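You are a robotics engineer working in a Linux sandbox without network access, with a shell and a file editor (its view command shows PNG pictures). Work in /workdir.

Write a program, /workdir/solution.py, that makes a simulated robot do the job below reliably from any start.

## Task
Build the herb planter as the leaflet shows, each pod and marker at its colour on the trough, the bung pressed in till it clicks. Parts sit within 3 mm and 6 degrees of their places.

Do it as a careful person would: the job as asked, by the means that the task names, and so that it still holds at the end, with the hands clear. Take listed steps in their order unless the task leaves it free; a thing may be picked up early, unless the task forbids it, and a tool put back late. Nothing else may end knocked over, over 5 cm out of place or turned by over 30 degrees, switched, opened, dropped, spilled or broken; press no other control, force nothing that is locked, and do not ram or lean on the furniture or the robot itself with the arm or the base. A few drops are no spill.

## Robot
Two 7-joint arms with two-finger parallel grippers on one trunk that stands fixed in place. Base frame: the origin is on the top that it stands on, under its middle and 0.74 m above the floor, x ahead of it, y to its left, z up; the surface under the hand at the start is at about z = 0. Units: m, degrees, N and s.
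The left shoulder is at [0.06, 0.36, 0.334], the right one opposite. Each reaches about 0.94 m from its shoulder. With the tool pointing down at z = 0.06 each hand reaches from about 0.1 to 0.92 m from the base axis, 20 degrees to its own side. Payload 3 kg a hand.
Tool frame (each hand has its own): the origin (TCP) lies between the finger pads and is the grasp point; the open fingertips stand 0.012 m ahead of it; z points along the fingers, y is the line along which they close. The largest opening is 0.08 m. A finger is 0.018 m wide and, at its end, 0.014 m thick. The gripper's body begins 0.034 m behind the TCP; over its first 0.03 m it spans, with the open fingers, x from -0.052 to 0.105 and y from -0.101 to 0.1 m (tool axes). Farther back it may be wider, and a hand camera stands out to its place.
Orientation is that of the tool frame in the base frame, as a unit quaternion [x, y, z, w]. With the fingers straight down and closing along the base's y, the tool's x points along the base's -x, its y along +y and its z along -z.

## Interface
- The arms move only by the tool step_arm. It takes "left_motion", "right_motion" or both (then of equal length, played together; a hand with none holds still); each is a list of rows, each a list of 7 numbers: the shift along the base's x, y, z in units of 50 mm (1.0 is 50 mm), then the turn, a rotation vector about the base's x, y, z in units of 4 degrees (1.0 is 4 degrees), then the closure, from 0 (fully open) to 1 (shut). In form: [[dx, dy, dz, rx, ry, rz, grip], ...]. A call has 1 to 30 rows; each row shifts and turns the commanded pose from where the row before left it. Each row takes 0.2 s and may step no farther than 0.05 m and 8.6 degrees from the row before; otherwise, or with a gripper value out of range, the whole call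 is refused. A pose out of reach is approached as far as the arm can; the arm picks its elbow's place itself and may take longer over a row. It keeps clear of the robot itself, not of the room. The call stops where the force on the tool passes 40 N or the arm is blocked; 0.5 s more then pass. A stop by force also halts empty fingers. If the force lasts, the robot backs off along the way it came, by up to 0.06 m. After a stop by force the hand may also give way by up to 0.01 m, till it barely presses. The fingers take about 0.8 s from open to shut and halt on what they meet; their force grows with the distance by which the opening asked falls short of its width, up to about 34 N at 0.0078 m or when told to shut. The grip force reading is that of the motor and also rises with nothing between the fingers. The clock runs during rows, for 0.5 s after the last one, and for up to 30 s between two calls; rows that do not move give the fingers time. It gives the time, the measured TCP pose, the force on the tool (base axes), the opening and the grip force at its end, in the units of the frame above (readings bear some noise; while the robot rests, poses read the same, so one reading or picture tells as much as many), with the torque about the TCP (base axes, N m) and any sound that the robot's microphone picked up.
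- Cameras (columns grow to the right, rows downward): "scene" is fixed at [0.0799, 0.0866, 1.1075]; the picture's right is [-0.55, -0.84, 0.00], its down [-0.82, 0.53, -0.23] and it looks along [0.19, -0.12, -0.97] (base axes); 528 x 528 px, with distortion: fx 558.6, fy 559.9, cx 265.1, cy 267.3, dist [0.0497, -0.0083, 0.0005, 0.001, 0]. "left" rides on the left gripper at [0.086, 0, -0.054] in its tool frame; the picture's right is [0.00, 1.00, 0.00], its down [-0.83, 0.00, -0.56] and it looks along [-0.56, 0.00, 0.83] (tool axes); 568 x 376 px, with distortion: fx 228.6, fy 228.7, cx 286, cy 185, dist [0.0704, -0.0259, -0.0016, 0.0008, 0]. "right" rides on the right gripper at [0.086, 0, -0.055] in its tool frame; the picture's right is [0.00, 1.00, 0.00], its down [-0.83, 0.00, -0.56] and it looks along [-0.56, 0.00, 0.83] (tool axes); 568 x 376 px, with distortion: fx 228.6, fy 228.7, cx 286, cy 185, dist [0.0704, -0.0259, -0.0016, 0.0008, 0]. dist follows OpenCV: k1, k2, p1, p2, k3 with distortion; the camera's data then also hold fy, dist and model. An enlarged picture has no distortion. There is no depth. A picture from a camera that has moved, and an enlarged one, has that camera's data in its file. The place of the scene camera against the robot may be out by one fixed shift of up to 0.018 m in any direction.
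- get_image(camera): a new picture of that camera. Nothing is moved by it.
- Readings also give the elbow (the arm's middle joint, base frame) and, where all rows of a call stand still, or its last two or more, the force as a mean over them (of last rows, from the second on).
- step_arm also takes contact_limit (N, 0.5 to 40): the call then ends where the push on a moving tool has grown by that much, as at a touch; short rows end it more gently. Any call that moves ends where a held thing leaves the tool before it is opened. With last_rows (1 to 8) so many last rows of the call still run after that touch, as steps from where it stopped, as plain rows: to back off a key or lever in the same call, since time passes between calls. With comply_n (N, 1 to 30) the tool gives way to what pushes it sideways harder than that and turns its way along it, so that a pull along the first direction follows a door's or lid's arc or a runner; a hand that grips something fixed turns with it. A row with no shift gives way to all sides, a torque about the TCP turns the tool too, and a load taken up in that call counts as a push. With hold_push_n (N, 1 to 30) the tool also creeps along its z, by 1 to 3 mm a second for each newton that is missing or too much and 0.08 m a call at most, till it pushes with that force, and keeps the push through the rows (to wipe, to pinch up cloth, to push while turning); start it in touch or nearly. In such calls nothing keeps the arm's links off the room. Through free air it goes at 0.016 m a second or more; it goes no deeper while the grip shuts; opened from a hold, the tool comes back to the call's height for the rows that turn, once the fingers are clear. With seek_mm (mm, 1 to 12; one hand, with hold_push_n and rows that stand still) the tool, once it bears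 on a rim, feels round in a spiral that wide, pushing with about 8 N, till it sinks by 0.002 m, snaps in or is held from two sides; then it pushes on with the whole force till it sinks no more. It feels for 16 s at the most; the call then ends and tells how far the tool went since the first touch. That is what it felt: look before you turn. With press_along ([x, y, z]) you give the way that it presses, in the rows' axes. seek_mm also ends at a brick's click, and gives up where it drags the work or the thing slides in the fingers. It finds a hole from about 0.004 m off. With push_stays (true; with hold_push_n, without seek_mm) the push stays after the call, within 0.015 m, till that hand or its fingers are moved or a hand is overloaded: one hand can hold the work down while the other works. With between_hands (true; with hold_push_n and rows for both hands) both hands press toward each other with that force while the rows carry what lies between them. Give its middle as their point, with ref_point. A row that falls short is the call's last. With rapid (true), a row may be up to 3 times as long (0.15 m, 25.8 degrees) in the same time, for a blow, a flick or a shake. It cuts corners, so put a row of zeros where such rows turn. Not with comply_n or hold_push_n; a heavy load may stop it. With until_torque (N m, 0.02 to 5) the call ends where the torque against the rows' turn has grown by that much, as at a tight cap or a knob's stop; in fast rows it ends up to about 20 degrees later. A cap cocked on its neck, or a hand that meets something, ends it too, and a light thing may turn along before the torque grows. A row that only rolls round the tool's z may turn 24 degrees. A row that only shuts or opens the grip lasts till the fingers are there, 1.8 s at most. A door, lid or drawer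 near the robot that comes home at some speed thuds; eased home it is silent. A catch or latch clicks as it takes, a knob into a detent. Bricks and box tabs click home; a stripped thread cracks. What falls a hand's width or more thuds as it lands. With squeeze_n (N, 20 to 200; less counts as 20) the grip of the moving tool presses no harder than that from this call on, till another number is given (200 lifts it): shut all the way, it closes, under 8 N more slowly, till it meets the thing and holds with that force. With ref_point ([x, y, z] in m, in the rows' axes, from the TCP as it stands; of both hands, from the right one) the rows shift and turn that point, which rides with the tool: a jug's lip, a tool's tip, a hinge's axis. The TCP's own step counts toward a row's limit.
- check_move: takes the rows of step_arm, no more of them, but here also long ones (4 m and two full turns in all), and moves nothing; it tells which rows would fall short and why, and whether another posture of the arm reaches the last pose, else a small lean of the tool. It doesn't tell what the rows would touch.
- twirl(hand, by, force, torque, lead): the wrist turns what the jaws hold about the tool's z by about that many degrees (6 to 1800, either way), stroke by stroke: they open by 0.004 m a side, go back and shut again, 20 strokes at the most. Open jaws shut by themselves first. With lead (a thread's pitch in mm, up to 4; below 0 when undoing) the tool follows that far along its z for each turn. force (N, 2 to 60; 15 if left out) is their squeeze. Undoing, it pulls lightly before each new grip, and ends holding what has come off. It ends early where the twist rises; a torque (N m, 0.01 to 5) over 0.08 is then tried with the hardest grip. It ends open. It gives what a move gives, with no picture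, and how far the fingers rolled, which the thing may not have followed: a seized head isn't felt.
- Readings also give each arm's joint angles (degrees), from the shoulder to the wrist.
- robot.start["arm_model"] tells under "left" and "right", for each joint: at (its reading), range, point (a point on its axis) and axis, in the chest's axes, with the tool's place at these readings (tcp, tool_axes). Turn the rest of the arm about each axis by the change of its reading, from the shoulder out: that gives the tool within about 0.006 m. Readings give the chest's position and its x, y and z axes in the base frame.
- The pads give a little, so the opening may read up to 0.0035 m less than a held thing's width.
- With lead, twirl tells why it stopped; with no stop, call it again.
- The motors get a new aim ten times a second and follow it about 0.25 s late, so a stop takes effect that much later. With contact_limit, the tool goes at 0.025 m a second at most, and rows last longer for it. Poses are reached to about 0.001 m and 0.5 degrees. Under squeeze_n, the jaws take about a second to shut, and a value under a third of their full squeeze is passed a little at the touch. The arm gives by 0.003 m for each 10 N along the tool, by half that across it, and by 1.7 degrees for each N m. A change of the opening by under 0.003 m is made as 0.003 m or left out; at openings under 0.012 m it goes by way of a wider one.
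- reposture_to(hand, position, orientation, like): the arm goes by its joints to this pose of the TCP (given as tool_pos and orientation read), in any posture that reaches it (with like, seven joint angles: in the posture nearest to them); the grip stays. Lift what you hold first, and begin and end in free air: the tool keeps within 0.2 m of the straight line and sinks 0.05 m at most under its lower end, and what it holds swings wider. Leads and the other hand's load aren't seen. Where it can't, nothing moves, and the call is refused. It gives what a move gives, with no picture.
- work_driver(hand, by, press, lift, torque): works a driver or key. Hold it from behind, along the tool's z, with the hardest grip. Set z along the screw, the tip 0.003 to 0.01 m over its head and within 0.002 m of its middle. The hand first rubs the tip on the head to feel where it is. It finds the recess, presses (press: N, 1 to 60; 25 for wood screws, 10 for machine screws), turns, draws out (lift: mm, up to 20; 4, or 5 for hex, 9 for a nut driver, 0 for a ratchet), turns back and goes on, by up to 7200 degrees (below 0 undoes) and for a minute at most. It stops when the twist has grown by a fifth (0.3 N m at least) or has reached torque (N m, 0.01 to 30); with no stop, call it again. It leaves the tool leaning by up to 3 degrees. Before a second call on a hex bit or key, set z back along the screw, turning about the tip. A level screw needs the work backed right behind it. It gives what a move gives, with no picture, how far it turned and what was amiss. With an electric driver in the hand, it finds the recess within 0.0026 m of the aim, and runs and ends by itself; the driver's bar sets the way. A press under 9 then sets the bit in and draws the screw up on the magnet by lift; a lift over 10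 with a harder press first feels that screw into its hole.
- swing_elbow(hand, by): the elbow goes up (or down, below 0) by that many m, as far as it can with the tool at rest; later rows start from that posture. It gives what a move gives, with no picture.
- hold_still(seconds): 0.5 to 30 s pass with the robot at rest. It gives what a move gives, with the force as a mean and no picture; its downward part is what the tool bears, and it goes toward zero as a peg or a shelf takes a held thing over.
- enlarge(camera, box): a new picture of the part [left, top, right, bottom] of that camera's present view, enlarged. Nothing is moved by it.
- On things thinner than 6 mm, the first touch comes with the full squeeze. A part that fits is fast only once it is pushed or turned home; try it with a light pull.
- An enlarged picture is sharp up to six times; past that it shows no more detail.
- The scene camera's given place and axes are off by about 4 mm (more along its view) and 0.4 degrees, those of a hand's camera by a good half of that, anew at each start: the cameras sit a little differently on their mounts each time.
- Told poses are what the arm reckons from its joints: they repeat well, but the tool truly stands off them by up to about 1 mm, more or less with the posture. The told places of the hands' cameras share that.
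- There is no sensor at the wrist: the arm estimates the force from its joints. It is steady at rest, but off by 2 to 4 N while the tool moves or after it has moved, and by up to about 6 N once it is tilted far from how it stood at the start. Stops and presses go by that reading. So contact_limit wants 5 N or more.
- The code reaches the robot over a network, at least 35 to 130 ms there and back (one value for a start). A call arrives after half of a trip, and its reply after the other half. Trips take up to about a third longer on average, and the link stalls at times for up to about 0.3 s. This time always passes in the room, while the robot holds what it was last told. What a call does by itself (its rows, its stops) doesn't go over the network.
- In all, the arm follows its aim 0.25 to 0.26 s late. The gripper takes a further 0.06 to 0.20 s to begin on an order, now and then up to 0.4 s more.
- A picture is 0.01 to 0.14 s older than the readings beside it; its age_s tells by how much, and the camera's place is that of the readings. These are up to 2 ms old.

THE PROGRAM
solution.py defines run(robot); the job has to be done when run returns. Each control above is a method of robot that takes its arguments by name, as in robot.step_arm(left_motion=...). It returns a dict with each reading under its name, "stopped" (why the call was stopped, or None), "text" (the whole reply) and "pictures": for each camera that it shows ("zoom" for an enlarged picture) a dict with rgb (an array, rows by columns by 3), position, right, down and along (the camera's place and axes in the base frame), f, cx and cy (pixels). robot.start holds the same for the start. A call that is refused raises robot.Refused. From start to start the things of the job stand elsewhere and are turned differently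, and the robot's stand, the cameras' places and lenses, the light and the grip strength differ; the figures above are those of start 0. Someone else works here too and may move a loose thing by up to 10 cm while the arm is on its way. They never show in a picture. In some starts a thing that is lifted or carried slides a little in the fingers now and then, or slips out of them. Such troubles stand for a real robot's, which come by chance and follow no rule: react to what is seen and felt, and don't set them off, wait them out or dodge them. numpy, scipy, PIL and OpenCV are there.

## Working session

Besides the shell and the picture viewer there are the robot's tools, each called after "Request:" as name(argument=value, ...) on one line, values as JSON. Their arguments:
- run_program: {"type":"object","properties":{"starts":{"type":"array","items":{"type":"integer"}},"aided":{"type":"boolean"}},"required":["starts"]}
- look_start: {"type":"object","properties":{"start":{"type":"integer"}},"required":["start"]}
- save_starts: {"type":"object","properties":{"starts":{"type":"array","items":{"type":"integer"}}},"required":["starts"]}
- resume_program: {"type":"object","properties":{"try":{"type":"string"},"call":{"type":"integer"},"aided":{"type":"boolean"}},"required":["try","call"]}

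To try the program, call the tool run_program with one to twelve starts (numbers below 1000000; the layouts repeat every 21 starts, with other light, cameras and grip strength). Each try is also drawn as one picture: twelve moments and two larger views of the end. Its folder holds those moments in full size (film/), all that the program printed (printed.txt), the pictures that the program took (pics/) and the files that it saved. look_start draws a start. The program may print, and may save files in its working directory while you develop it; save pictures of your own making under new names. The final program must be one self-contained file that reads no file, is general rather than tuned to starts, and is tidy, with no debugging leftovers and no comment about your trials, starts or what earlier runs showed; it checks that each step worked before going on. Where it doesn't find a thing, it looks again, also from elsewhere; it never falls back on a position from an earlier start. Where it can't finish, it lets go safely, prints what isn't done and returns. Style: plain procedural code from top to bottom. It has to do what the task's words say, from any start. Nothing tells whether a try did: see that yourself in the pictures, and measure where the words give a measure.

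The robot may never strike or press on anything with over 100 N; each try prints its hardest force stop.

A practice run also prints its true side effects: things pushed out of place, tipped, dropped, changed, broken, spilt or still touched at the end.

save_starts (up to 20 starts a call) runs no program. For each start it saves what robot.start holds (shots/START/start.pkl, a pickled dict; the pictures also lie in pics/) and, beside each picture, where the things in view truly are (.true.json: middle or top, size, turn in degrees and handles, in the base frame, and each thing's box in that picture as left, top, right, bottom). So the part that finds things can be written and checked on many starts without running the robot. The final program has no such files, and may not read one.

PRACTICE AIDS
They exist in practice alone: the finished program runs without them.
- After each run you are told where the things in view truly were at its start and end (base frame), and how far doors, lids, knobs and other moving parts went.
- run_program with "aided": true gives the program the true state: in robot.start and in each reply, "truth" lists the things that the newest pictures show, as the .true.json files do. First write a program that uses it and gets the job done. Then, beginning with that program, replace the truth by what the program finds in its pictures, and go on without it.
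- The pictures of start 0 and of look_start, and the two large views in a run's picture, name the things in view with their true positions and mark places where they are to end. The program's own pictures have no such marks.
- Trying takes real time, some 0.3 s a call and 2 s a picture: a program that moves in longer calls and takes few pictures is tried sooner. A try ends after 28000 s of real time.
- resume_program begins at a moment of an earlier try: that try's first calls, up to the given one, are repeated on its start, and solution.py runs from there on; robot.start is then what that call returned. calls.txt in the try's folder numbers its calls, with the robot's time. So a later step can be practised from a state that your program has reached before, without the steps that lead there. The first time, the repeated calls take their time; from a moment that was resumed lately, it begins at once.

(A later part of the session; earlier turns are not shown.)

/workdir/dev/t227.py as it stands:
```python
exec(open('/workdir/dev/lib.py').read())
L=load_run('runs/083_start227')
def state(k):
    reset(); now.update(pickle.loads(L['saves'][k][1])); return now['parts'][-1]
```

```bash
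cd /workdir && ls -la . dev src && wc -l src/*.py && cat dev/build.sh && diff -r dev/src_v13 src
```

```text
.:
total 180
drwxr-xr-x   8 agent agent   4096 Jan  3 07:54 .
drwxr-xr-x  22 root  root    4096 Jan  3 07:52 ..
drwxr-xr-x  16 agent agent   4096 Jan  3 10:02 dev
drwxr-xr-x   2 agent agent   4096 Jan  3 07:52 pics
drwxr-xr-x 290 agent agent  12288 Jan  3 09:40 runs
drwxr-xr-x  22 agent agent   4096 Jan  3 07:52 shots
-rw-r--r--   1 agent agent 141393 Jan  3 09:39 solution.py
drwxr-xr-x   2 agent agent   4096 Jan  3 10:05 src
drwxr-xr-x   3 agent agent   4096 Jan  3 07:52 start0

dev:
total 47540
drwxr-xr-x 16 agent agent     4096 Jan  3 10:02 .
drwxr-xr-x  8 agent agent     4096 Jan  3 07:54 ..
-rw-r--r--  1 agent agent      648 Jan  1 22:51 b1.py
-rw-r--r--  1 agent agent      834 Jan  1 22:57 b2.py
-rw-r--r--  1 agent agent    89521 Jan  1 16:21 bounds.pkl
-rwxr-xr-x  1 agent agent      322 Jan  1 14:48 build.sh
-rw-r--r--  1 agent agent      670 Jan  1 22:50 c1.py
-rw-r--r--  1 agent agent     1300 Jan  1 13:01 c2.py
-rw-r--r--  1 agent agent     1282 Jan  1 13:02 c3.py
-rw-r--r--  1 agent agent     1123 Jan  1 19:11 cases.pkl
-rw-r--r--  1 agent agent  3863958 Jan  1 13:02 cols.pkl
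-rw-r--r--  1 agent agent      890 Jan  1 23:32 d1.py
-rw-r--r--  1 agent agent     2125 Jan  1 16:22 d2.py
-rw-r--r--  1 agent agent   125178 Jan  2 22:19 debug_v11a.py
-rw-r--r--  1 agent agent   122238 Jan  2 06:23 debug_v9.py
-rw-r--r--  1 agent agent     2359 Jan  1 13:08 dims.py
-rw-r--r--  1 agent agent      958 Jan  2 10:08 drop.py
-rw-r--r--  1 agent agent     2686 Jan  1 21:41 e1.py
-rw-r--r--  1 agent agent     1442 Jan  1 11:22 e2.py
-rw-r--r--  1 agent agent     2039 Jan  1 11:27 e3.py
-rw-r--r--  1 agent agent     2243 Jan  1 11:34 e4.py
-rw-r--r--  1 agent agent     4837 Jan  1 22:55 e40.py
-rw-r--r--  1 agent agent      338 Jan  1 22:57 e41.py
-rw-r--r--  1 agent agent     4013 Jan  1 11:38 e5.py
-rw-r--r--  1 agent agent     1021 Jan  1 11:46 e6.py
-rw-r--r--  1 agent agent     4171 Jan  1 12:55 e7.py
-rw-r--r--  1 agent agent     1429 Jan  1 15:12 e8.py
-rw-r--r--  1 agent agent      223 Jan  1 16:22 ed.py
-rw-r--r--  1 agent agent      341 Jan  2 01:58 ends.py
-rw-r--r--  1 agent agent      760 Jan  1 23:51 eq.py
-rw-r--r--  1 agent agent     1035 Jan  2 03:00 exp_plate.py
-rw-r--r--  1 agent agent     1614 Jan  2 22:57 exp_seek.py
-rw-r--r--  1 agent agent     1606 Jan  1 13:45 f1.py
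-rw-r--r--  1 agent agent      472 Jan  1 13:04 f2.py
-rw-r--r--  1 agent agent     1322 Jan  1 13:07 f3.py
-rw-r--r--  1 agent agent      766 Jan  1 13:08 f4.py
-rw-r--r--  1 agent agent      560 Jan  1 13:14 f5.py
-rw-r--r--  1 agent agent      753 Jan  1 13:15 f6.py
-rw-r--r--  1 agent agent     1476 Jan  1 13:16 f7.py
-rw-r--r--  1 agent agent   116561 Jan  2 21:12 final_v10.py
-rw-r--r--  1 agent agent   119053 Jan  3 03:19 final_v11.py
-rw-r--r--  1 agent agent   120456 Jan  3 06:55 final_v12.py
-rw-r--r--  1 agent agent   120899 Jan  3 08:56 final_v13.py
-rw-r--r--  1 agent agent   113035 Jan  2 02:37 final_v7.py
-rw-r--r--  1 agent agent   114833 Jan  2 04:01 final_v8.py
-rw-r--r--  1 agent agent   115646 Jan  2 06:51 final_v9.py
-rw-r--r--  1 agent agent  1555617 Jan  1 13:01 fits.pkl
-rw-r--r--  1 agent agent     1596 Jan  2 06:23 fold.py
-rw-r--r--  1 agent agent      544 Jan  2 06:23 fold2.py
-rw-r--r--  1 agent agent      355 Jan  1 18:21 g1.py
-rw-r--r--  1 agent agent      711 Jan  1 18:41 g2.py
-rw-r--r--  1 agent agent      932 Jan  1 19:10 g3.py
-rw-r--r--  1 agent agent     1181 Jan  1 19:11 g4.py
-rw-r--r--  1 agent agent     2053 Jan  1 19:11 g5.py
-rw-r--r--  1 agent agent      793 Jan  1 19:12 g6.py
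-rw-r--r--  1 agent agent     1280 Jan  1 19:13 g7.py
-rw-r--r--  1 agent agent     1092 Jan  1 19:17 g8.py
-rw-r--r--  1 agent agent      602 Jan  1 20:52 h1.py
-rw-r--r--  1 agent agent      684 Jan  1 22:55 h2.py
-rw-r--r--  1 agent agent     1005 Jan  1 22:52 k5.py
-rw-r--r--  1 agent agent      891 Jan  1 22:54 k6.py
-rw-r--r--  1 agent agent      513 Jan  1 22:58 k7.py
-rw-r--r--  1 agent agent      317 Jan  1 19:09 kind.py
-rw-r--r--  1 agent agent     1345 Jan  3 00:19 knock.py
-rw-r--r--  1 agent agent    47090 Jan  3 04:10 lab0.pkl
-rw-r--r--  1 agent agent    47090 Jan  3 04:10 lab1.pkl
-rw-r--r--  1 agent agent      801 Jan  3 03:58 lab_all.py
-rw-r--r--  1 agent agent     1773 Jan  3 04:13 lab_eval.py
-rw-r--r--  1 agent agent      568 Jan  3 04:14 lab_eval2.py
-rw-r--r--  1 agent agent   350332 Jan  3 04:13 lab_rows.pkl
-rw-r--r--  1 agent agent     2362 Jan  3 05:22 leaf2.py
-rw-r--r--  1 agent agent      503 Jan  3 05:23 leaf3.py
-rw-r--r--  1 agent agent      560 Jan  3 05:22 leaf_all.py
-rw-r--r--  1 agent agent     2627 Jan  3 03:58 lib.py
-rw-r--r--  1 agent agent     1533 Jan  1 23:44 lint.py
-rw-r--r--  1 agent agent      216 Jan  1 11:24 m1.py
-rw-r--r--  1 agent agent      952 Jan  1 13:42 m10.py
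-rw-r--r--  1 agent agent     1110 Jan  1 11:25 m2.py
-rw-r--r--  1 agent agent      604 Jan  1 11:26 m3.py
-rw-r--r--  1 agent agent     1052 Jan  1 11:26 m4.py
-rw-r--r--  1 agent agent      846 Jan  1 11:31 m5.py
-rw-r--r--  1 agent agent     2456 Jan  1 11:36 m6.py
-rw-r--r--  1 agent agent      794 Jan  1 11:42 m7.py
-rw-r--r--  1 agent agent      927 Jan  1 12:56 m8.py
-rw-r--r--  1 agent agent      822 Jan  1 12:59 m9.py
-rw-r--r--  1 agent agent      803 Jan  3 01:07 matedge.py
-rw-r--r--  1 agent agent     1100 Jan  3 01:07 matedge2.py
-rw-r--r--  1 agent agent     5085 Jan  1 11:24 meas.py
-rw-r--r--  1 agent agent     1250 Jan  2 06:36 mirror.py
-rw-r--r--  1 agent agent      817 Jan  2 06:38 mirror2.py
-rw-r--r--  1 agent agent     1393 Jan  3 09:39 mkresume.py
-rw-r--r--  1 agent agent      324 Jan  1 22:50 mont.py
-rw-r--r--  1 agent agent  3684600 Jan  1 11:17 mont0.png
-rw-r--r--  1 agent agent  3954694 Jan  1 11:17 mont1.png
-rw-r--r--  1 agent agent   923672 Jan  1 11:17 mont2.png
-rw-r--r--  1 agent agent      962 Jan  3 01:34 o1.txt
-rw-r--r--  1 agent agent      437 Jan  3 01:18 o2.txt
-rw-r--r--  1 agent agent      366 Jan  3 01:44 o3.txt
-rw-r--r--  1 agent agent      543 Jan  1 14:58 ov.py
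-rw-r--r--  1 agent agent      607 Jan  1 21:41 ov2.py
-rw-r--r--  1 agent agent     1744 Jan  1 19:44 p1.py
-rw-r--r--  1 agent agent     1344 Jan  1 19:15 p10.py
-rw-r--r--  1 agent agent     1631 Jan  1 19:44 p11.py
-rw-r--r--  1 agent agent      815 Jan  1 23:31 p12.py
-rw-r--r--  1 agent agent      713 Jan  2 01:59 p13.py
-rw-r--r--  1 agent agent      979 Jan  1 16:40 p2.py
-rw-r--r--  1 agent agent     1000 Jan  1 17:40 p3.py
-rw-r--r--  1 agent agent     2052 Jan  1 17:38 p4.py
-rw-r--r--  1 agent agent     1474 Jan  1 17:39 p5.py
-rw-r--r--  1 agent agent      599 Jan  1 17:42 p6.py
-rw-r--r--  1 agent agent      851 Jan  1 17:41 p7.py
-rw-r--r--  1 agent agent     1262 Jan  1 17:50 p8.py
-rw-r--r--  1 agent agent     1208 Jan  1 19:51 p9.py
-rw-r--r--  1 agent agent     1104 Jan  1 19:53 pa.txt
-rw-r--r--  1 agent agent      322 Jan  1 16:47 pall.sh
-rw-r--r--  1 agent agent     1107 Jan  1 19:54 pb.txt
-rw-r--r--  1 agent agent     1298 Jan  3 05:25 probe.py
-rw-r--r--  1 agent agent      475 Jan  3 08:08 probe2.py
-rw-r--r--  1 agent agent      413 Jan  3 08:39 probe3.py
-rw-r--r--  1 agent agent      853 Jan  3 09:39 probe4.py
-rw-r--r--  1 agent agent      999 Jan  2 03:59 q1.py
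-rw-r--r--  1 agent agent      657 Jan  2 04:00 q2.py
-rw-r--r--  1 agent agent      575 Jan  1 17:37 q3.py
-rw-r--r--  1 agent agent    10107 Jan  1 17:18 r.py
-rw-r--r--  1 agent agent     2046 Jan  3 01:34 reg_mat.py
-rw-r--r--  1 agent agent     1402 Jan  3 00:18 rel.py
-rw-r--r--  1 agent agent     1205 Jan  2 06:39 replan.py
-rw-r--r--  1 agent agent    12686 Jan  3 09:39 resume.py
-rw-r--r--  1 agent agent     1462 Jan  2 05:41 routes.py
-rw-r--r--  1 agent agent     2920 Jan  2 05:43 routes2.py
-rw-r--r--  1 agent agent      631 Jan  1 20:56 s1.py
-rw-r--r--  1 agent agent     1297 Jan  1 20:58 s2.py
-rw-r--r--  1 agent agent   124920 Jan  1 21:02 s2_030_start10.pkl
-rw-r--r--  1 agent agent   116355 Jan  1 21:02 s2_030_start16.pkl
-rw-r--r--  1 agent agent    52751 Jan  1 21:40 s2_031_start15.pkl
-rw-r--r--  1 agent agent    51904 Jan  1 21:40 s2_031_start19.pkl
-rw-r--r--  1 agent agent      393 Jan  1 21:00 s3.py
-rw-r--r--  1 agent agent     1191 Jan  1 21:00 s4.py
-rw-r--r--  1 agent agent     1738 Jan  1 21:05 s5.py
-rw-r--r--  1 agent agent      360 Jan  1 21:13 s6.py
-rw-r--r--  1 agent agent      412 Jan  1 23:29 s7.py
-rw-r--r--  1 agent agent      476 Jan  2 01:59 s8.py
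-rw-r--r--  1 agent agent      754 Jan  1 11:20 show.py
-rw-r--r--  1 agent agent   103598 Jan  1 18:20 sol_027.py
-rw-r--r--  1 agent agent     1399 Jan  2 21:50 spot.py
drwxr-xr-x  2 agent agent     4096 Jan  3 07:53 src_v0
drwxr-xr-x  2 agent agent     4096 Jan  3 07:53 src_v1
drwxr-xr-x  2 agent agent     4096 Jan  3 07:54 src_v10
drwxr-xr-x  2 agent agent     4096 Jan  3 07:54 src_v11
drwxr-xr-x  2 agent agent     4096 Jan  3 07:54 src_v11a
drwxr-xr-x  2 agent agent     4096 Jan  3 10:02 src_v13
drwxr-xr-x  2 agent agent     4096 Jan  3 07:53 src_v2
drwxr-xr-x  2 agent agent     4096 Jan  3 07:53 src_v3
drwxr-xr-x  2 agent agent     4096 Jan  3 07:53 src_v4
drwxr-xr-x  2 agent agent     4096 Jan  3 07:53 src_v5
drwxr-xr-x  2 agent agent     4096 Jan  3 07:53 src_v6
drwxr-xr-x  2 agent agent     4096 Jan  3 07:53 src_v7
drwxr-xr-x  2 agent agent     4096 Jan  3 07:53 src_v8
drwxr-xr-x  2 agent agent     4096 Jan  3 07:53 src_v9
-rw-r--r--  1 agent agent      190 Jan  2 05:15 stub.py
-rw-r--r--  1 agent agent      279 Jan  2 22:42 stub2.py
-rw-r--r--  1 agent agent      426 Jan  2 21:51 stuck.py
-rwxr-xr-x  1 agent agent      357 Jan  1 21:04 sum.sh
-rw-r--r--  1 agent agent      366 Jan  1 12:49 sv.py
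-rw-r--r--  1 agent agent      658 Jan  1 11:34 t1.py
-rw-r--r--  1 agent agent     1176 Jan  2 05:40 t130.py
-rw-r--r--  1 agent agent      422 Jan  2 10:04 t158.py
-rw-r--r--  1 agent agent      670 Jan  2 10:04 t158b.py
-rw-r--r--  1 agent agent      747 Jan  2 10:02 t172.py
-rw-r--r--  1 agent agent      578 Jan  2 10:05 t172b.py
-rw-r--r--  1 agent agent     1164 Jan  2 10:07 t172c.py
-rw-r--r--  1 agent agent     1234 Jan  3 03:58 t183.py
-rw-r--r--  1 agent agent     1642 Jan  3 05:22 t183b.py
-rw-r--r--  1 agent agent 25704789 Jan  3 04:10 t184.pkl
-rw-r--r--  1 agent agent      980 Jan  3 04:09 t184.py
-rw-r--r--  1 agent agent      718 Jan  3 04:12 t184b.py
-rw-r--r--  1 agent agent     1056 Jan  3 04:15 t184c.py
-rw-r--r--  1 agent agent      421 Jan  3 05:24 t193.py
-rw-r--r--  1 agent agent     1711 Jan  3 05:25 t193b.py
-rw-r--r--  1 agent agent     1491 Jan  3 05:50 t193c.py
-rw-r--r--  1 agent agent      545 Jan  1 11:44 t2.py
-rw-r--r--  1 agent agent      375 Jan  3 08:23 t212.py
-rw-r--r--  1 agent agent      168 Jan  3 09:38 t227.py
-rw-r--r--  1 agent agent     1041 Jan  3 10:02 t227b.py
-rw-r--r--  1 agent agent      462 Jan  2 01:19 t3.py
-rw-r--r--  1 agent agent     1303 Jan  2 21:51 t302.py
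-rw-r--r--  1 agent agent      547 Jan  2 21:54 t302b.py
-rw-r--r--  1 agent agent      884 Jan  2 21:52 t307.py
-rw-r--r--  1 agent agent      845 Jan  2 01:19 t4.py
-rw-r--r--  1 agent agent     6959 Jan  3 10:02 tail.py
-rw-r--r--  1 agent agent    16003 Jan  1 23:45 tidy1.py
-rw-r--r--  1 agent agent     1433 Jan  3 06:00 tphantom.py
-rw-r--r--  1 agent agent  2114552 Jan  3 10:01 v.png
-rw-r--r--  1 agent agent  1953677 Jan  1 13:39 v1.png
-rw-r--r--  1 agent agent  1968699 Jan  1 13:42 v2.png
-rw-r--r--  1 agent agent     7750 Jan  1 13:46 world0.pkl
-rw-r--r--  1 agent agent     7750 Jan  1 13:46 world1.pkl
-rw-r--r--  1 agent agent     7750 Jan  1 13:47 world11.pkl
-rw-r--r--  1 agent agent     7750 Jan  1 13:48 world12.pkl
-rw-r--r--  1 agent agent     7750 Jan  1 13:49 world14.pkl
-rw-r--r--  1 agent agent     7750 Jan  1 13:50 world17.pkl
-rw-r--r--  1 agent agent     7750 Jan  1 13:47 world3.pkl
-rw-r--r--  1 agent agent     7750 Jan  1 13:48 world4.pkl
-rw-r--r--  1 agent agent     7750 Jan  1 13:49 world5.pkl
-rw-r--r--  1 agent agent     7750 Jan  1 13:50 world6.pkl
-rw-r--r--  1 agent agent     7750 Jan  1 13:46 world8.pkl
-rw-r--r--  1 agent agent     7750 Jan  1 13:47 world9.pkl
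-rw-r--r--  1 agent agent      840 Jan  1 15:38 x1.py
-rw-r--r--  1 agent agent     1427 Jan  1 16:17 x2.py
-rw-r--r--  1 agent agent      735 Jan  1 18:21 x3.py
-rw-r--r--  1 agent agent     2548 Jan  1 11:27 xlib.py

src:
total 168
drwxr-xr-x 2 agent agent  4096 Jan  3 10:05 .
drwxr-xr-x 8 agent agent  4096 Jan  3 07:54 ..
-rw-r--r-- 1 agent agent   243 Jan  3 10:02 00_head.py
-rw-r--r-- 1 agent agent  5811 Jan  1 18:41 10_math.py
-rw-r--r-- 1 agent agent  6708 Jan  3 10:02 20_parts.py
-rw-r--r-- 1 agent agent  4840 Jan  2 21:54 25_scene.py
-rw-r--r-- 1 agent agent  3896 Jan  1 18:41 30_kin.py
-rw-r--r-- 1 agent agent  8312 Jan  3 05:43 32_clear.py
-rw-r--r-- 1 agent agent  8455 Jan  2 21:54 40_move.py
-rw-r--r-- 1 agent agent  4575 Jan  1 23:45 50_cam.py
-rw-r--r-- 1 agent agent  3927 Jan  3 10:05 55_colour.py
-rw-r--r-- 1 agent agent 12295 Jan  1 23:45 60_fit.py
-rw-r--r-- 1 agent agent 17012 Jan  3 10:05 65_find.py
-rw-r--r-- 1 agent agent 17436 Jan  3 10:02 70_plan.py
-rw-r--r-- 1 agent agent  5695 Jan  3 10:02 75_survey.py
-rw-r--r-- 1 agent agent 18546 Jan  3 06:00 80_handle.py
-rw-r--r-- 1 agent agent  5287 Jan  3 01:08 90_run.py
     7 src/00_head.py
   154 src/10_math.py
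   136 src/20_parts.py
   113 src/25_scene.py
    81 src/30_kin.py
   155 src/32_clear.py
   184 src/40_move.py
    88 src/50_cam.py
    78 src/55_colour.py
   229 src/60_fit.py
   306 src/65_find.py
   310 src/70_plan.py
   124 src/75_survey.py
   369 src/80_handle.py
   132 src/90_run.py
  2466 total
#!/bin/bash
# usage: build.sh [extra files]  -> solution.py
cd /workdir
python3 - "$@" <<'P'
import glob,sys
s='\n\n'.join(open(f).read() for f in sorted(glob.glob('src/*.py')))
for f in sys.argv[1:]: s+=open(f).read()
open('solution.py','w').write(s)
compile(s,'solution.py','exec'); print(len(s.splitlines()),'lines')
P
diff -r dev/src_v13/00_head.py src/00_head.py
3c3
< from itertools import islice
---
> from itertools import islice, product
diff -r dev/src_v13/20_parts.py src/20_parts.py
95c95,96
<     return min(RESTS[family(kind)], key=lambda rest: abs(rest - tilt))
---
>     """The tilt to which a part settles from another. The bar stays on its narrow edge only from close by."""
>     return min(RESTS[family(kind)], key=lambda rest: abs(rest - tilt) * (3 if (kind, rest) == ('bar', 90) else 1))
diff -r dev/src_v13/55_colour.py src/55_colour.py
20a21,23
> # The log(blue / green) below which a face of the bar is taken for its lamp strip.
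> LAMP_TINT = -0.3
> 
diff -r dev/src_v13/65_find.py src/65_find.py
169a170,183
> def right_way_up(views, bar, pose):
>     """The bar's pose, turned over unless the views show its yellow lamp strip on the underside rather than the top."""
>     over, votes = pose @ frame(2 * middle_of('bar'), rot(0, 180)), 0
>     strip = np.stack(np.broadcast_arrays(np.arange(-110.0, 111, 5), np.array([[-6.5], [6.5]]), 0), -1)
>     for view, (sign, face) in product(views, ((1, pose), (-1, over))):
>         eye, points = camera_of(view)[:3, 3], carry(face, strip)
>         colours, shown = samples_at(view, points)
>         shown &= angle(points - eye, face[:3, 2]) < 80
>         shown &= ~hidden(solids_around(bar), eye, points.reshape(-1, 3)).reshape(shown.shape)
>         yellow = tint_of(colours[shown])[1] - now['colour cast'][view['hand']][1] < LAMP_TINT
>         votes += sign * (yellow.sum() - (~yellow).sum())
>     return over if votes < 0 else pose
> 
> 
178c192,194
<     return best_of([best, rated(views, part, best[1])])
---
>     slides = range(-42, 43, 14) if kind == 'bar' else [0]
>     score, pose = best_of([best] + [rated(views, part, best[1] @ frame([slide, 0, 0])) for slide in slides])
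>     return score, right_way_up(views, part, pose) if kind == 'bar' else pose
diff -r dev/src_v13/70_plan.py src/70_plan.py
54a55,65
> def fallen_bar_holds():
>     """More holds for the bar, flat or on its edge: in its middle or, with the hand leaning outward, at its ends."""
>     holds = []
>     for end, roll, spin in product((0, 180), (0, 90, -90), (0, 180)):
>         side = frame(middle_of('bar'), rot(2, end) @ rot(0, roll))
>         for along, lean in [(0, 0), *product((140, 150, 158), (15, 30, 45, 58))]:
>             pads = side @ frame([along, 0, 11 if roll else 2], rot(1, lean) @ rot(2, spin) @ DOWN)
>             holds.append({'tool': pads @ frame(-8 * UP), 'width': 13 if roll else 32, 'leeway': 0, 'cost': 5 + along / 9})
>     return holds
> 
> 
232c243
<     """Free spots as a goal, with a part resting there at a tilt or, if it is squat, so near it that it settles."""
---
>     """Free spots as a goal, with a part resting there at a tilt or so near it that it settles."""
234c245
<     offs = [0] if span_of(kind) > 70 else [0, -10, 10, 24] if tilt else [0, 10]
---
>     offs = [0, 64] if kind == 'bar' else [0] if span_of(kind) > 70 else [0, -10, 10, 24] if tilt else [0, 10]
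267c278,279
<     plans = [(tilt, plan_move(part, goal)) for tilt, goal in goals]
---
>     holds = holds_of(kind) + (fallen_bar_holds() if kind == 'bar' else [])
>     plans = [(tilt, plan_move(part, goal, holds)) for tilt, goal in goals]
diff -r dev/src_v13/75_survey.py src/75_survey.py
81,82c81,83
< def examine(part):
<     """Looks closely at a part that has been seen from afar; if it is not there after all, that place is ruled out."""
---
> def examine(part, far_views):
>     """Looks closely at a part that has been seen from afar; if it is not there after all, that place is ruled out.
>     The bar is too long to be seen from any nearer, so the far views count as well."""
84c85
<     views = list(islice(views_round(part, hands_for(middle)), 2))
---
>     views = list(islice(views_round(part, hands_for(middle)), 2)) + (far_views if part['kind'] == 'bar' else [])
101c102
<         if all([examine(part) for part in lost if part['pose'] is not None]):
---
>         if all([examine(part, views) for part in lost if part['pose'] is not None]):
```

```bash
cd /workdir && cat dev/t227b.py && cat dev/mkresume.py && cat dev/tail.py && cat dev/drop.py
```

```text
exec(open('/workdir/dev/t227.py').read())
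bar=state(-1)
for a in (183,189,195,201,207,237,243):
    V=[view_of(L,i) for i in range(a,a+6)]; t=time.time()
    bar['pose']=None; now['ruled out']=[]; locate(V[:4],[bar],(0,MAT_TOP)); p0=bar['pose']
    sc,p=grounded(V,bar,*best_rest(V,bar,p0,(0,MAT_TOP)+LEDGES))
    print(a,pv(p0).round(),'->','%.2f'%sc,pv(p).round(1),credible(V,bar,sc,p),'%.0fs'%(time.time()-t))
step=steps_for(HERBS)[-1]
def show(tag):
    t=time.time(); r=plan_step(step,[bar])
    print(tag, r and (r['hand'],'cost %.0f'%r['cost'],'hold',r['hold']['tool'][:3,3].round(),'lean %.0f'%angle(r['tool'][:3,2],-UP),'seat' if r['goal']['step'] else (len(r['goal']['poses']),set(tilt_of(r['goal']['poses']).round()))),'%.0fs'%(time.time()-t),flush=True)
bar['pose']=p; show('as found')
for tilt,u,v,yaw in ((0,7,85,0),(0,7,72,0),(0,-20,72,0),(0,0,80,2),(90,0,70,0),(90,-15,62,180),(90,300,0,90),(0,300,0,90),(0,0,150,0),(90,0,142,0),(0,0,-90,0)):
    bar['pose']=now['mat']@resting('bar',tilt,yaw,[u,v,10]); show((tilt,u,v,yaw))
# usage: mkresume.py RUN kind [nth] -> dev/resume.py, prints the call to resume at
import sys,pickle,base64,zlib,re
d,kind=sys.argv[1:3]; nth=int(sys.argv[3]) if len(sys.argv)>3 else 0
L=pickle.load(open(d+'/log.pkl','rb'))
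raw=[s for s in L['saves'] if s[0]['kind']==kind][nth][1]; s=pickle.loads(raw); t=s['readings']['t']
herbs=eval(re.search(r'survey (\[.*?\])',open(d+'/debug.txt').read()).group(1))
calls=[l.split() for l in open(d+'/calls.txt')]
k=min((i for i,c in enumerate(calls) if c[3]!='enlarge'),key=lambda i:abs(float(calls[i][1])-t))
while calls[k+1][3]=='enlarge': k+=1
print(t,calls[k],calls[k+1])
open('dev/resume.py','w').write('''

def _restore(robot):
    import base64,zlib
    begin(robot)
    s=_pk.loads(zlib.decompress(base64.b64decode(%r)))
    for h in HANDS: s['lens'][h]['rgb']=np.zeros(s['lens'][h]['rgb'],np.uint8)
    now.update(s); note(robot.hold_still(seconds=0.5))
    steps=steps_for(%r)
    for p in now['parts']:
        for key in ('seat','bound for'):
            if p[key]: p[key]=next((st for st in steps if (st['kind'],st['place'])==(p[key]['kind'],p[key]['place'])),p[key])
    done=len(steps)-len(steps_left(steps)); STAGES[:]=[st for st in STAGES if st[0]>done]
    return steps
def begin(robot):
    now.clear(); now['robot']=robot
def _run(robot):
    finish(build(_restore(robot)))
'''%(base64.b64encode(zlib.compress(raw)).decode(),herbs))


# ======== development logging
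import pickle as _pk, time as _tm, traceback as _tb
np.set_printoptions(precision=2,suppress=True,linewidth=190)
import builtins as _bi
_DBG=open('debug.txt','w')
def print(*a,**k):
    _bi.print(*a,file=_DBG,flush=True)
    if str(a[0]).startswith(('Not done','The planter','Traceback','The trough')): _bi.print(*a)
_LOG={'views':[],'fits':[],'events':[]}
_LOUD=[False]; _KEYS=set()
def _t(): return '[%4d %3d]'%(now['readings'].get('t',0),len(_LOG['views']))
def _pv(p): return np.concatenate([p[:3,3],[tilt_of(p),heading(p[:3,0])]])
def _d(a,b): return np.concatenate([(inverse(a)@b)[:3,3],Rotation.from_matrix((inverse(a)@b)[:3,:3]).as_rotvec(degrees=True)])
def _state(): return {k:_pk.loads(_pk.dumps(now.get(k))) for k in ('parts','mat','trough','fixtures','camera fix','colour cast','ruled out')}
def _wrap(name,before=None,after=None):
    f=globals()[name]
    def g(*a,**k):
        c=before(*a,**k) if before else None
        r=f(*a,**k)
        if after: after(r,c,*a,**k)
        return r
    globals()[name]=g
def _photo(v,c,*a):
    v['id']=len(_LOG['views']); _LOG['views'].append({k:x for k,x in v.items() if k not in('rgb','smooth')})
_wrap('photograph',after=_photo)
def _note(r,c,reply):
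    s={k:v for k,v in reply.items() if k not in _KEYS and not k.startswith('stopped in')} if _KEYS and 'left_tool_pos' in reply else None
    if not _KEYS: _KEYS.update(reply); _KEYS.update(['stopped','text','pictures','truth','stops so far']+[h+x for h in HANDS for x in ('_mean force'," joints allow a turn about the tool's z of")])
    if reply.get('stopped') or s: print(_t(),'     stopped:',str(reply.get('stopped')).replace('the force on the tool changed by as much as was asked','touch').split('; the commanded')[0][:160],s or '')
    if 'text' in reply: _LOG['events'].append((len(_LOG['views']),reply['text'],reply.get('truth')))
_wrap('note',after=_note)
def _ev(tag,part,views,**k): _LOG['fits'].append(dict(tag=tag,kind=part['kind'],pose=part['pose'],idx=[p is part for p in now['parts']].index(True),views=[v['id'] for v in views],state=_state(),**k))
def _survey(r,c):
    if now['trough'] is None: return print('survey failed')
    print(_t(),'survey',r,_pv(now['trough']),now['colour cast'],{h:_d(np.eye(4),now['camera fix'][h]) for h in HANDS})
    print('   ',' | '.join('%s %s'%(p['kind'],'LOST' if p['pose'] is None else '%.2f'%p['score']+(' t%d'%tilt_of(p['pose']) if tilt_of(p['pose'])>2 else '')) for p in now['parts'])); _LOG['world']=_state()
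_wrap('survey',after=_survey)
_wrap('plan_step',before=lambda s,p:_tm.process_time(),after=lambda r,c,s,p:print(_t(),'== %s: %s cost %.0f lean %.0f yaw %.0f at %s %s (%.0fs)'%(r['part']['kind'],r['hand'],r['cost'],angle(r['tool'][:3,2],-UP),heading(r['tool'][:3,0]),_pv(r['part']['pose']).round(),'' if r['goal']['step'] else 'STAGE',_tm.process_time()-c) if r else '== NO PLAN'))
def _cred(r,c,views,part,score,pose):
    if r: part['score']=score
_wrap('credible',after=_cred)
_wrap('search',before=lambda p:print(_t(),'search',p['kind'],p['last pose'] is not None and p['last pose'][:3,3]),after=lambda r,c,p:print(_t(),'  found',r and (_pv(p['pose']),'%.2f'%p['score'])))
def _stood(r,c,views,part,score,pose):
    if _LOUD[0]: print(_t(),'   refit %.2f (was %.2f)'%(r[0],part['score']),(r[1]-part['pose'])[:3,3],'tilt %.1f free %.2f/%.1f'%(tilt_of(r[1]),score,tilt_of(pose))); _ev('refit',dict.__call__(part) if 0 else part,views,result=r)
_wrap('grounded',after=_stood)
_r0=refit
def refit(*a):
    _LOUD[0]=True
    try: return _r0(*a)
    finally: _LOUD[0]=False
_wrap('take',after=lambda r,c,plan:print(_t(),'   held %.1f'%plan['part']['width'],_d(inverse(plan['hold']['tool']),plan['part']['in hand'])))
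def _lih(r,c,h,views):
    p=now['held'][h]; k=p['kind']; b=np.array([[0,0,0.],[0,0,corners_of(k)[-1,2]]]); d=carry(p['in hand'],b)-carry(c,b)
    print(_t(),'   in hand %.2f bottom %s top %s turn %s'%(_F[-7],d[0],d[1],turn_between(c,p['in hand'])),'SLID' if any(_O[-2:]) else ''); _ev('hand',p,views,prior=c,hand=h)
_wrap('look_in_hand',before=lambda h,v:now['held'][h]['in hand'],after=_lih)
_wrap('track_trough',before=lambda v,p:now['trough'],after=lambda r,c,v,p:(print(_t(),'   trough %.2f'%_S[0],_d(c,now['trough'])[[0,1,2,5]]),_ev('trough',p,v,result=(0,now['trough']),prior=c)))
def _sink(r,c,h,b):
    p=now['held'][h]; print(_t(),'   sink left %.1f'%r,'F',reading(h,'contact_force'),'off',tool_of(h)[:2,3]-b[:2],'at',carry(inverse(now['trough']),(tool_of(h)@p['in hand'])[:3,3]) if p else '','open %.1f'%opening_of(h))
_wrap('sink',before=lambda h,b:tool_of(h),after=_sink)
def _play(r,c,h,rows,**o):
    if 'hold_push_n' in o or o.get('contact_limit',0)>20: print(_t(),'   push moved',(tool_of(h)-c)[:3,3],'F',reading(h,'contact_force'))
_wrap('play',before=lambda h,*a,**o:tool_of(h),after=_play)
_S=[0]
_F=[]; _O=[0]
_wrap('fit',after=lambda r,c,*a,**k:(_S.__setitem__(0,r[0]),_F.append(r[0])))
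_wrap('outdoes',after=lambda r,c,*a:_O.append(r))
_wrap('examine',before=lambda p,v:(_pv(p['pose']),p['score']),after=lambda r,c,p,v:print(_t(),'  examine',p['kind'],c[0].round(),'%.2f'%c[1],'->',r and (_pv(p['pose']).round(),'%.2f'%p['score'])))
_wrap('seated_pose',after=lambda r,c,v,p:(print(_t(),'   confirm %.2f'%r[0],_d(p['pose'],r[1]),'' if sits_at(p['seat'],r[1]) else 'OFF'),_ev('confirm',p,v,result=r)))
_wrap('set_down',before=lambda h:print(_t(),'set down'))
_wrap('regain_trough',before=lambda h:print(_t(),'regain'),after=lambda r,c,h:print(_t(),'  trough now',_pv(now['trough'])))
_run=run
def run(robot):
    try: _run(robot)
    except Exception: _tb.print_exc(); print(_tb.format_exc())
    finally:
        _LOG['end']=_state(); _pk.dump(_LOG,open('log.pkl','wb')); print('cpu %.0f'%_tm.process_time())

_wrap('glide',after=lambda r,c,h,t:print(_t(),'   glide',t[-1][:3,3]))
_wrap('reposture',after=lambda r,c,h,q:(not r or np.abs(q-joints_of(h)).max()>20) and print(_t(),'   reposture',r,q.round(),joints_of(h).round()))
def _save(step):
    s={k:v for k,v in now.items() if k not in('robot','lens')}; s['readings']={k:v for k,v in now['readings'].items() if k not in('pictures','truth','text')}
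    s['lens']={h:dict(now['lens'][h],rgb=now['lens'][h]['rgb'].shape) for h in HANDS}
    _LOG.setdefault('saves',[]).append((step,_pk.dumps(s),dict(SEAT_HEIGHTS)))
_wrap('try_step',before=_save)
def _marg(r,c,h,ends,sc):
    low=[(round(float(m)),s[0][1][:3,3].round().tolist()) for m,s in r['margins'] if m<8]
    if low or r['own margin']<0: print(_t(),'   margins',low,'own %.0f'%r['own margin'])
_wrap('with_margins',after=_marg)
_wrap('joint_route',after=lambda r,c,h,a,b,s:r is None and print(_t(),'   NO ROUTE',h,a.round(),b.round()))
_wrap('doubt',before=lambda f:print(_t(),'LOOK OVER',f,(tool_of('left')@MOUNT['left'])[:3,3]))
_wrap('find_leaflet',after=lambda r,c,v:print('leaflet',carry(inverse(now['mat']),carry(r[1],[0,-28.5,-162.5])).round(),'%.1f'%heading((inverse(now['mat'])@r[1])[:3,0])))

# ======== practice only: lets go of parts in mid-carry to exercise the recovery
_DOOM={'rng':None,'next':None}
_take0=take
def take(plan):
    if _DOOM['rng'] is None: _DOOM['rng']=np.random.default_rng(int(1e4*abs(np.sum(now['robot'].start['left_joint angles']))+1e6*abs(now['robot'].start['right_tool_pos'][0])))
    _take0(plan)
    _DOOM['next']=_DOOM['rng'].choice([0,1,_DOOM['rng'].random(),_DOOM['rng'].random()]) if _DOOM['rng'].random()<0.15 else None
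_swing0=swing
def swing(hand,joints,splits=5):
    if now['held'][hand] and _DOOM['next'] is not None and splits==5:
        f,_DOOM['next']=_DOOM['next'],None
        if f>0: _swing0(hand,joints_of(hand)+f*(joints-joints_of(hand)),4)
        p=now['held'][hand]
        print(_t(),'INJECTED DROP',p['kind'],'%.2f'%f,p['pose'][:3,3],carry(inverse(now['trough']),p['pose'][:3,3]))
        set_jaws(hand,p['width']+6); set_jaws(hand,0,squeeze_n=GENTLE_GRIP)
    return _swing0(hand,joints,splits)
```

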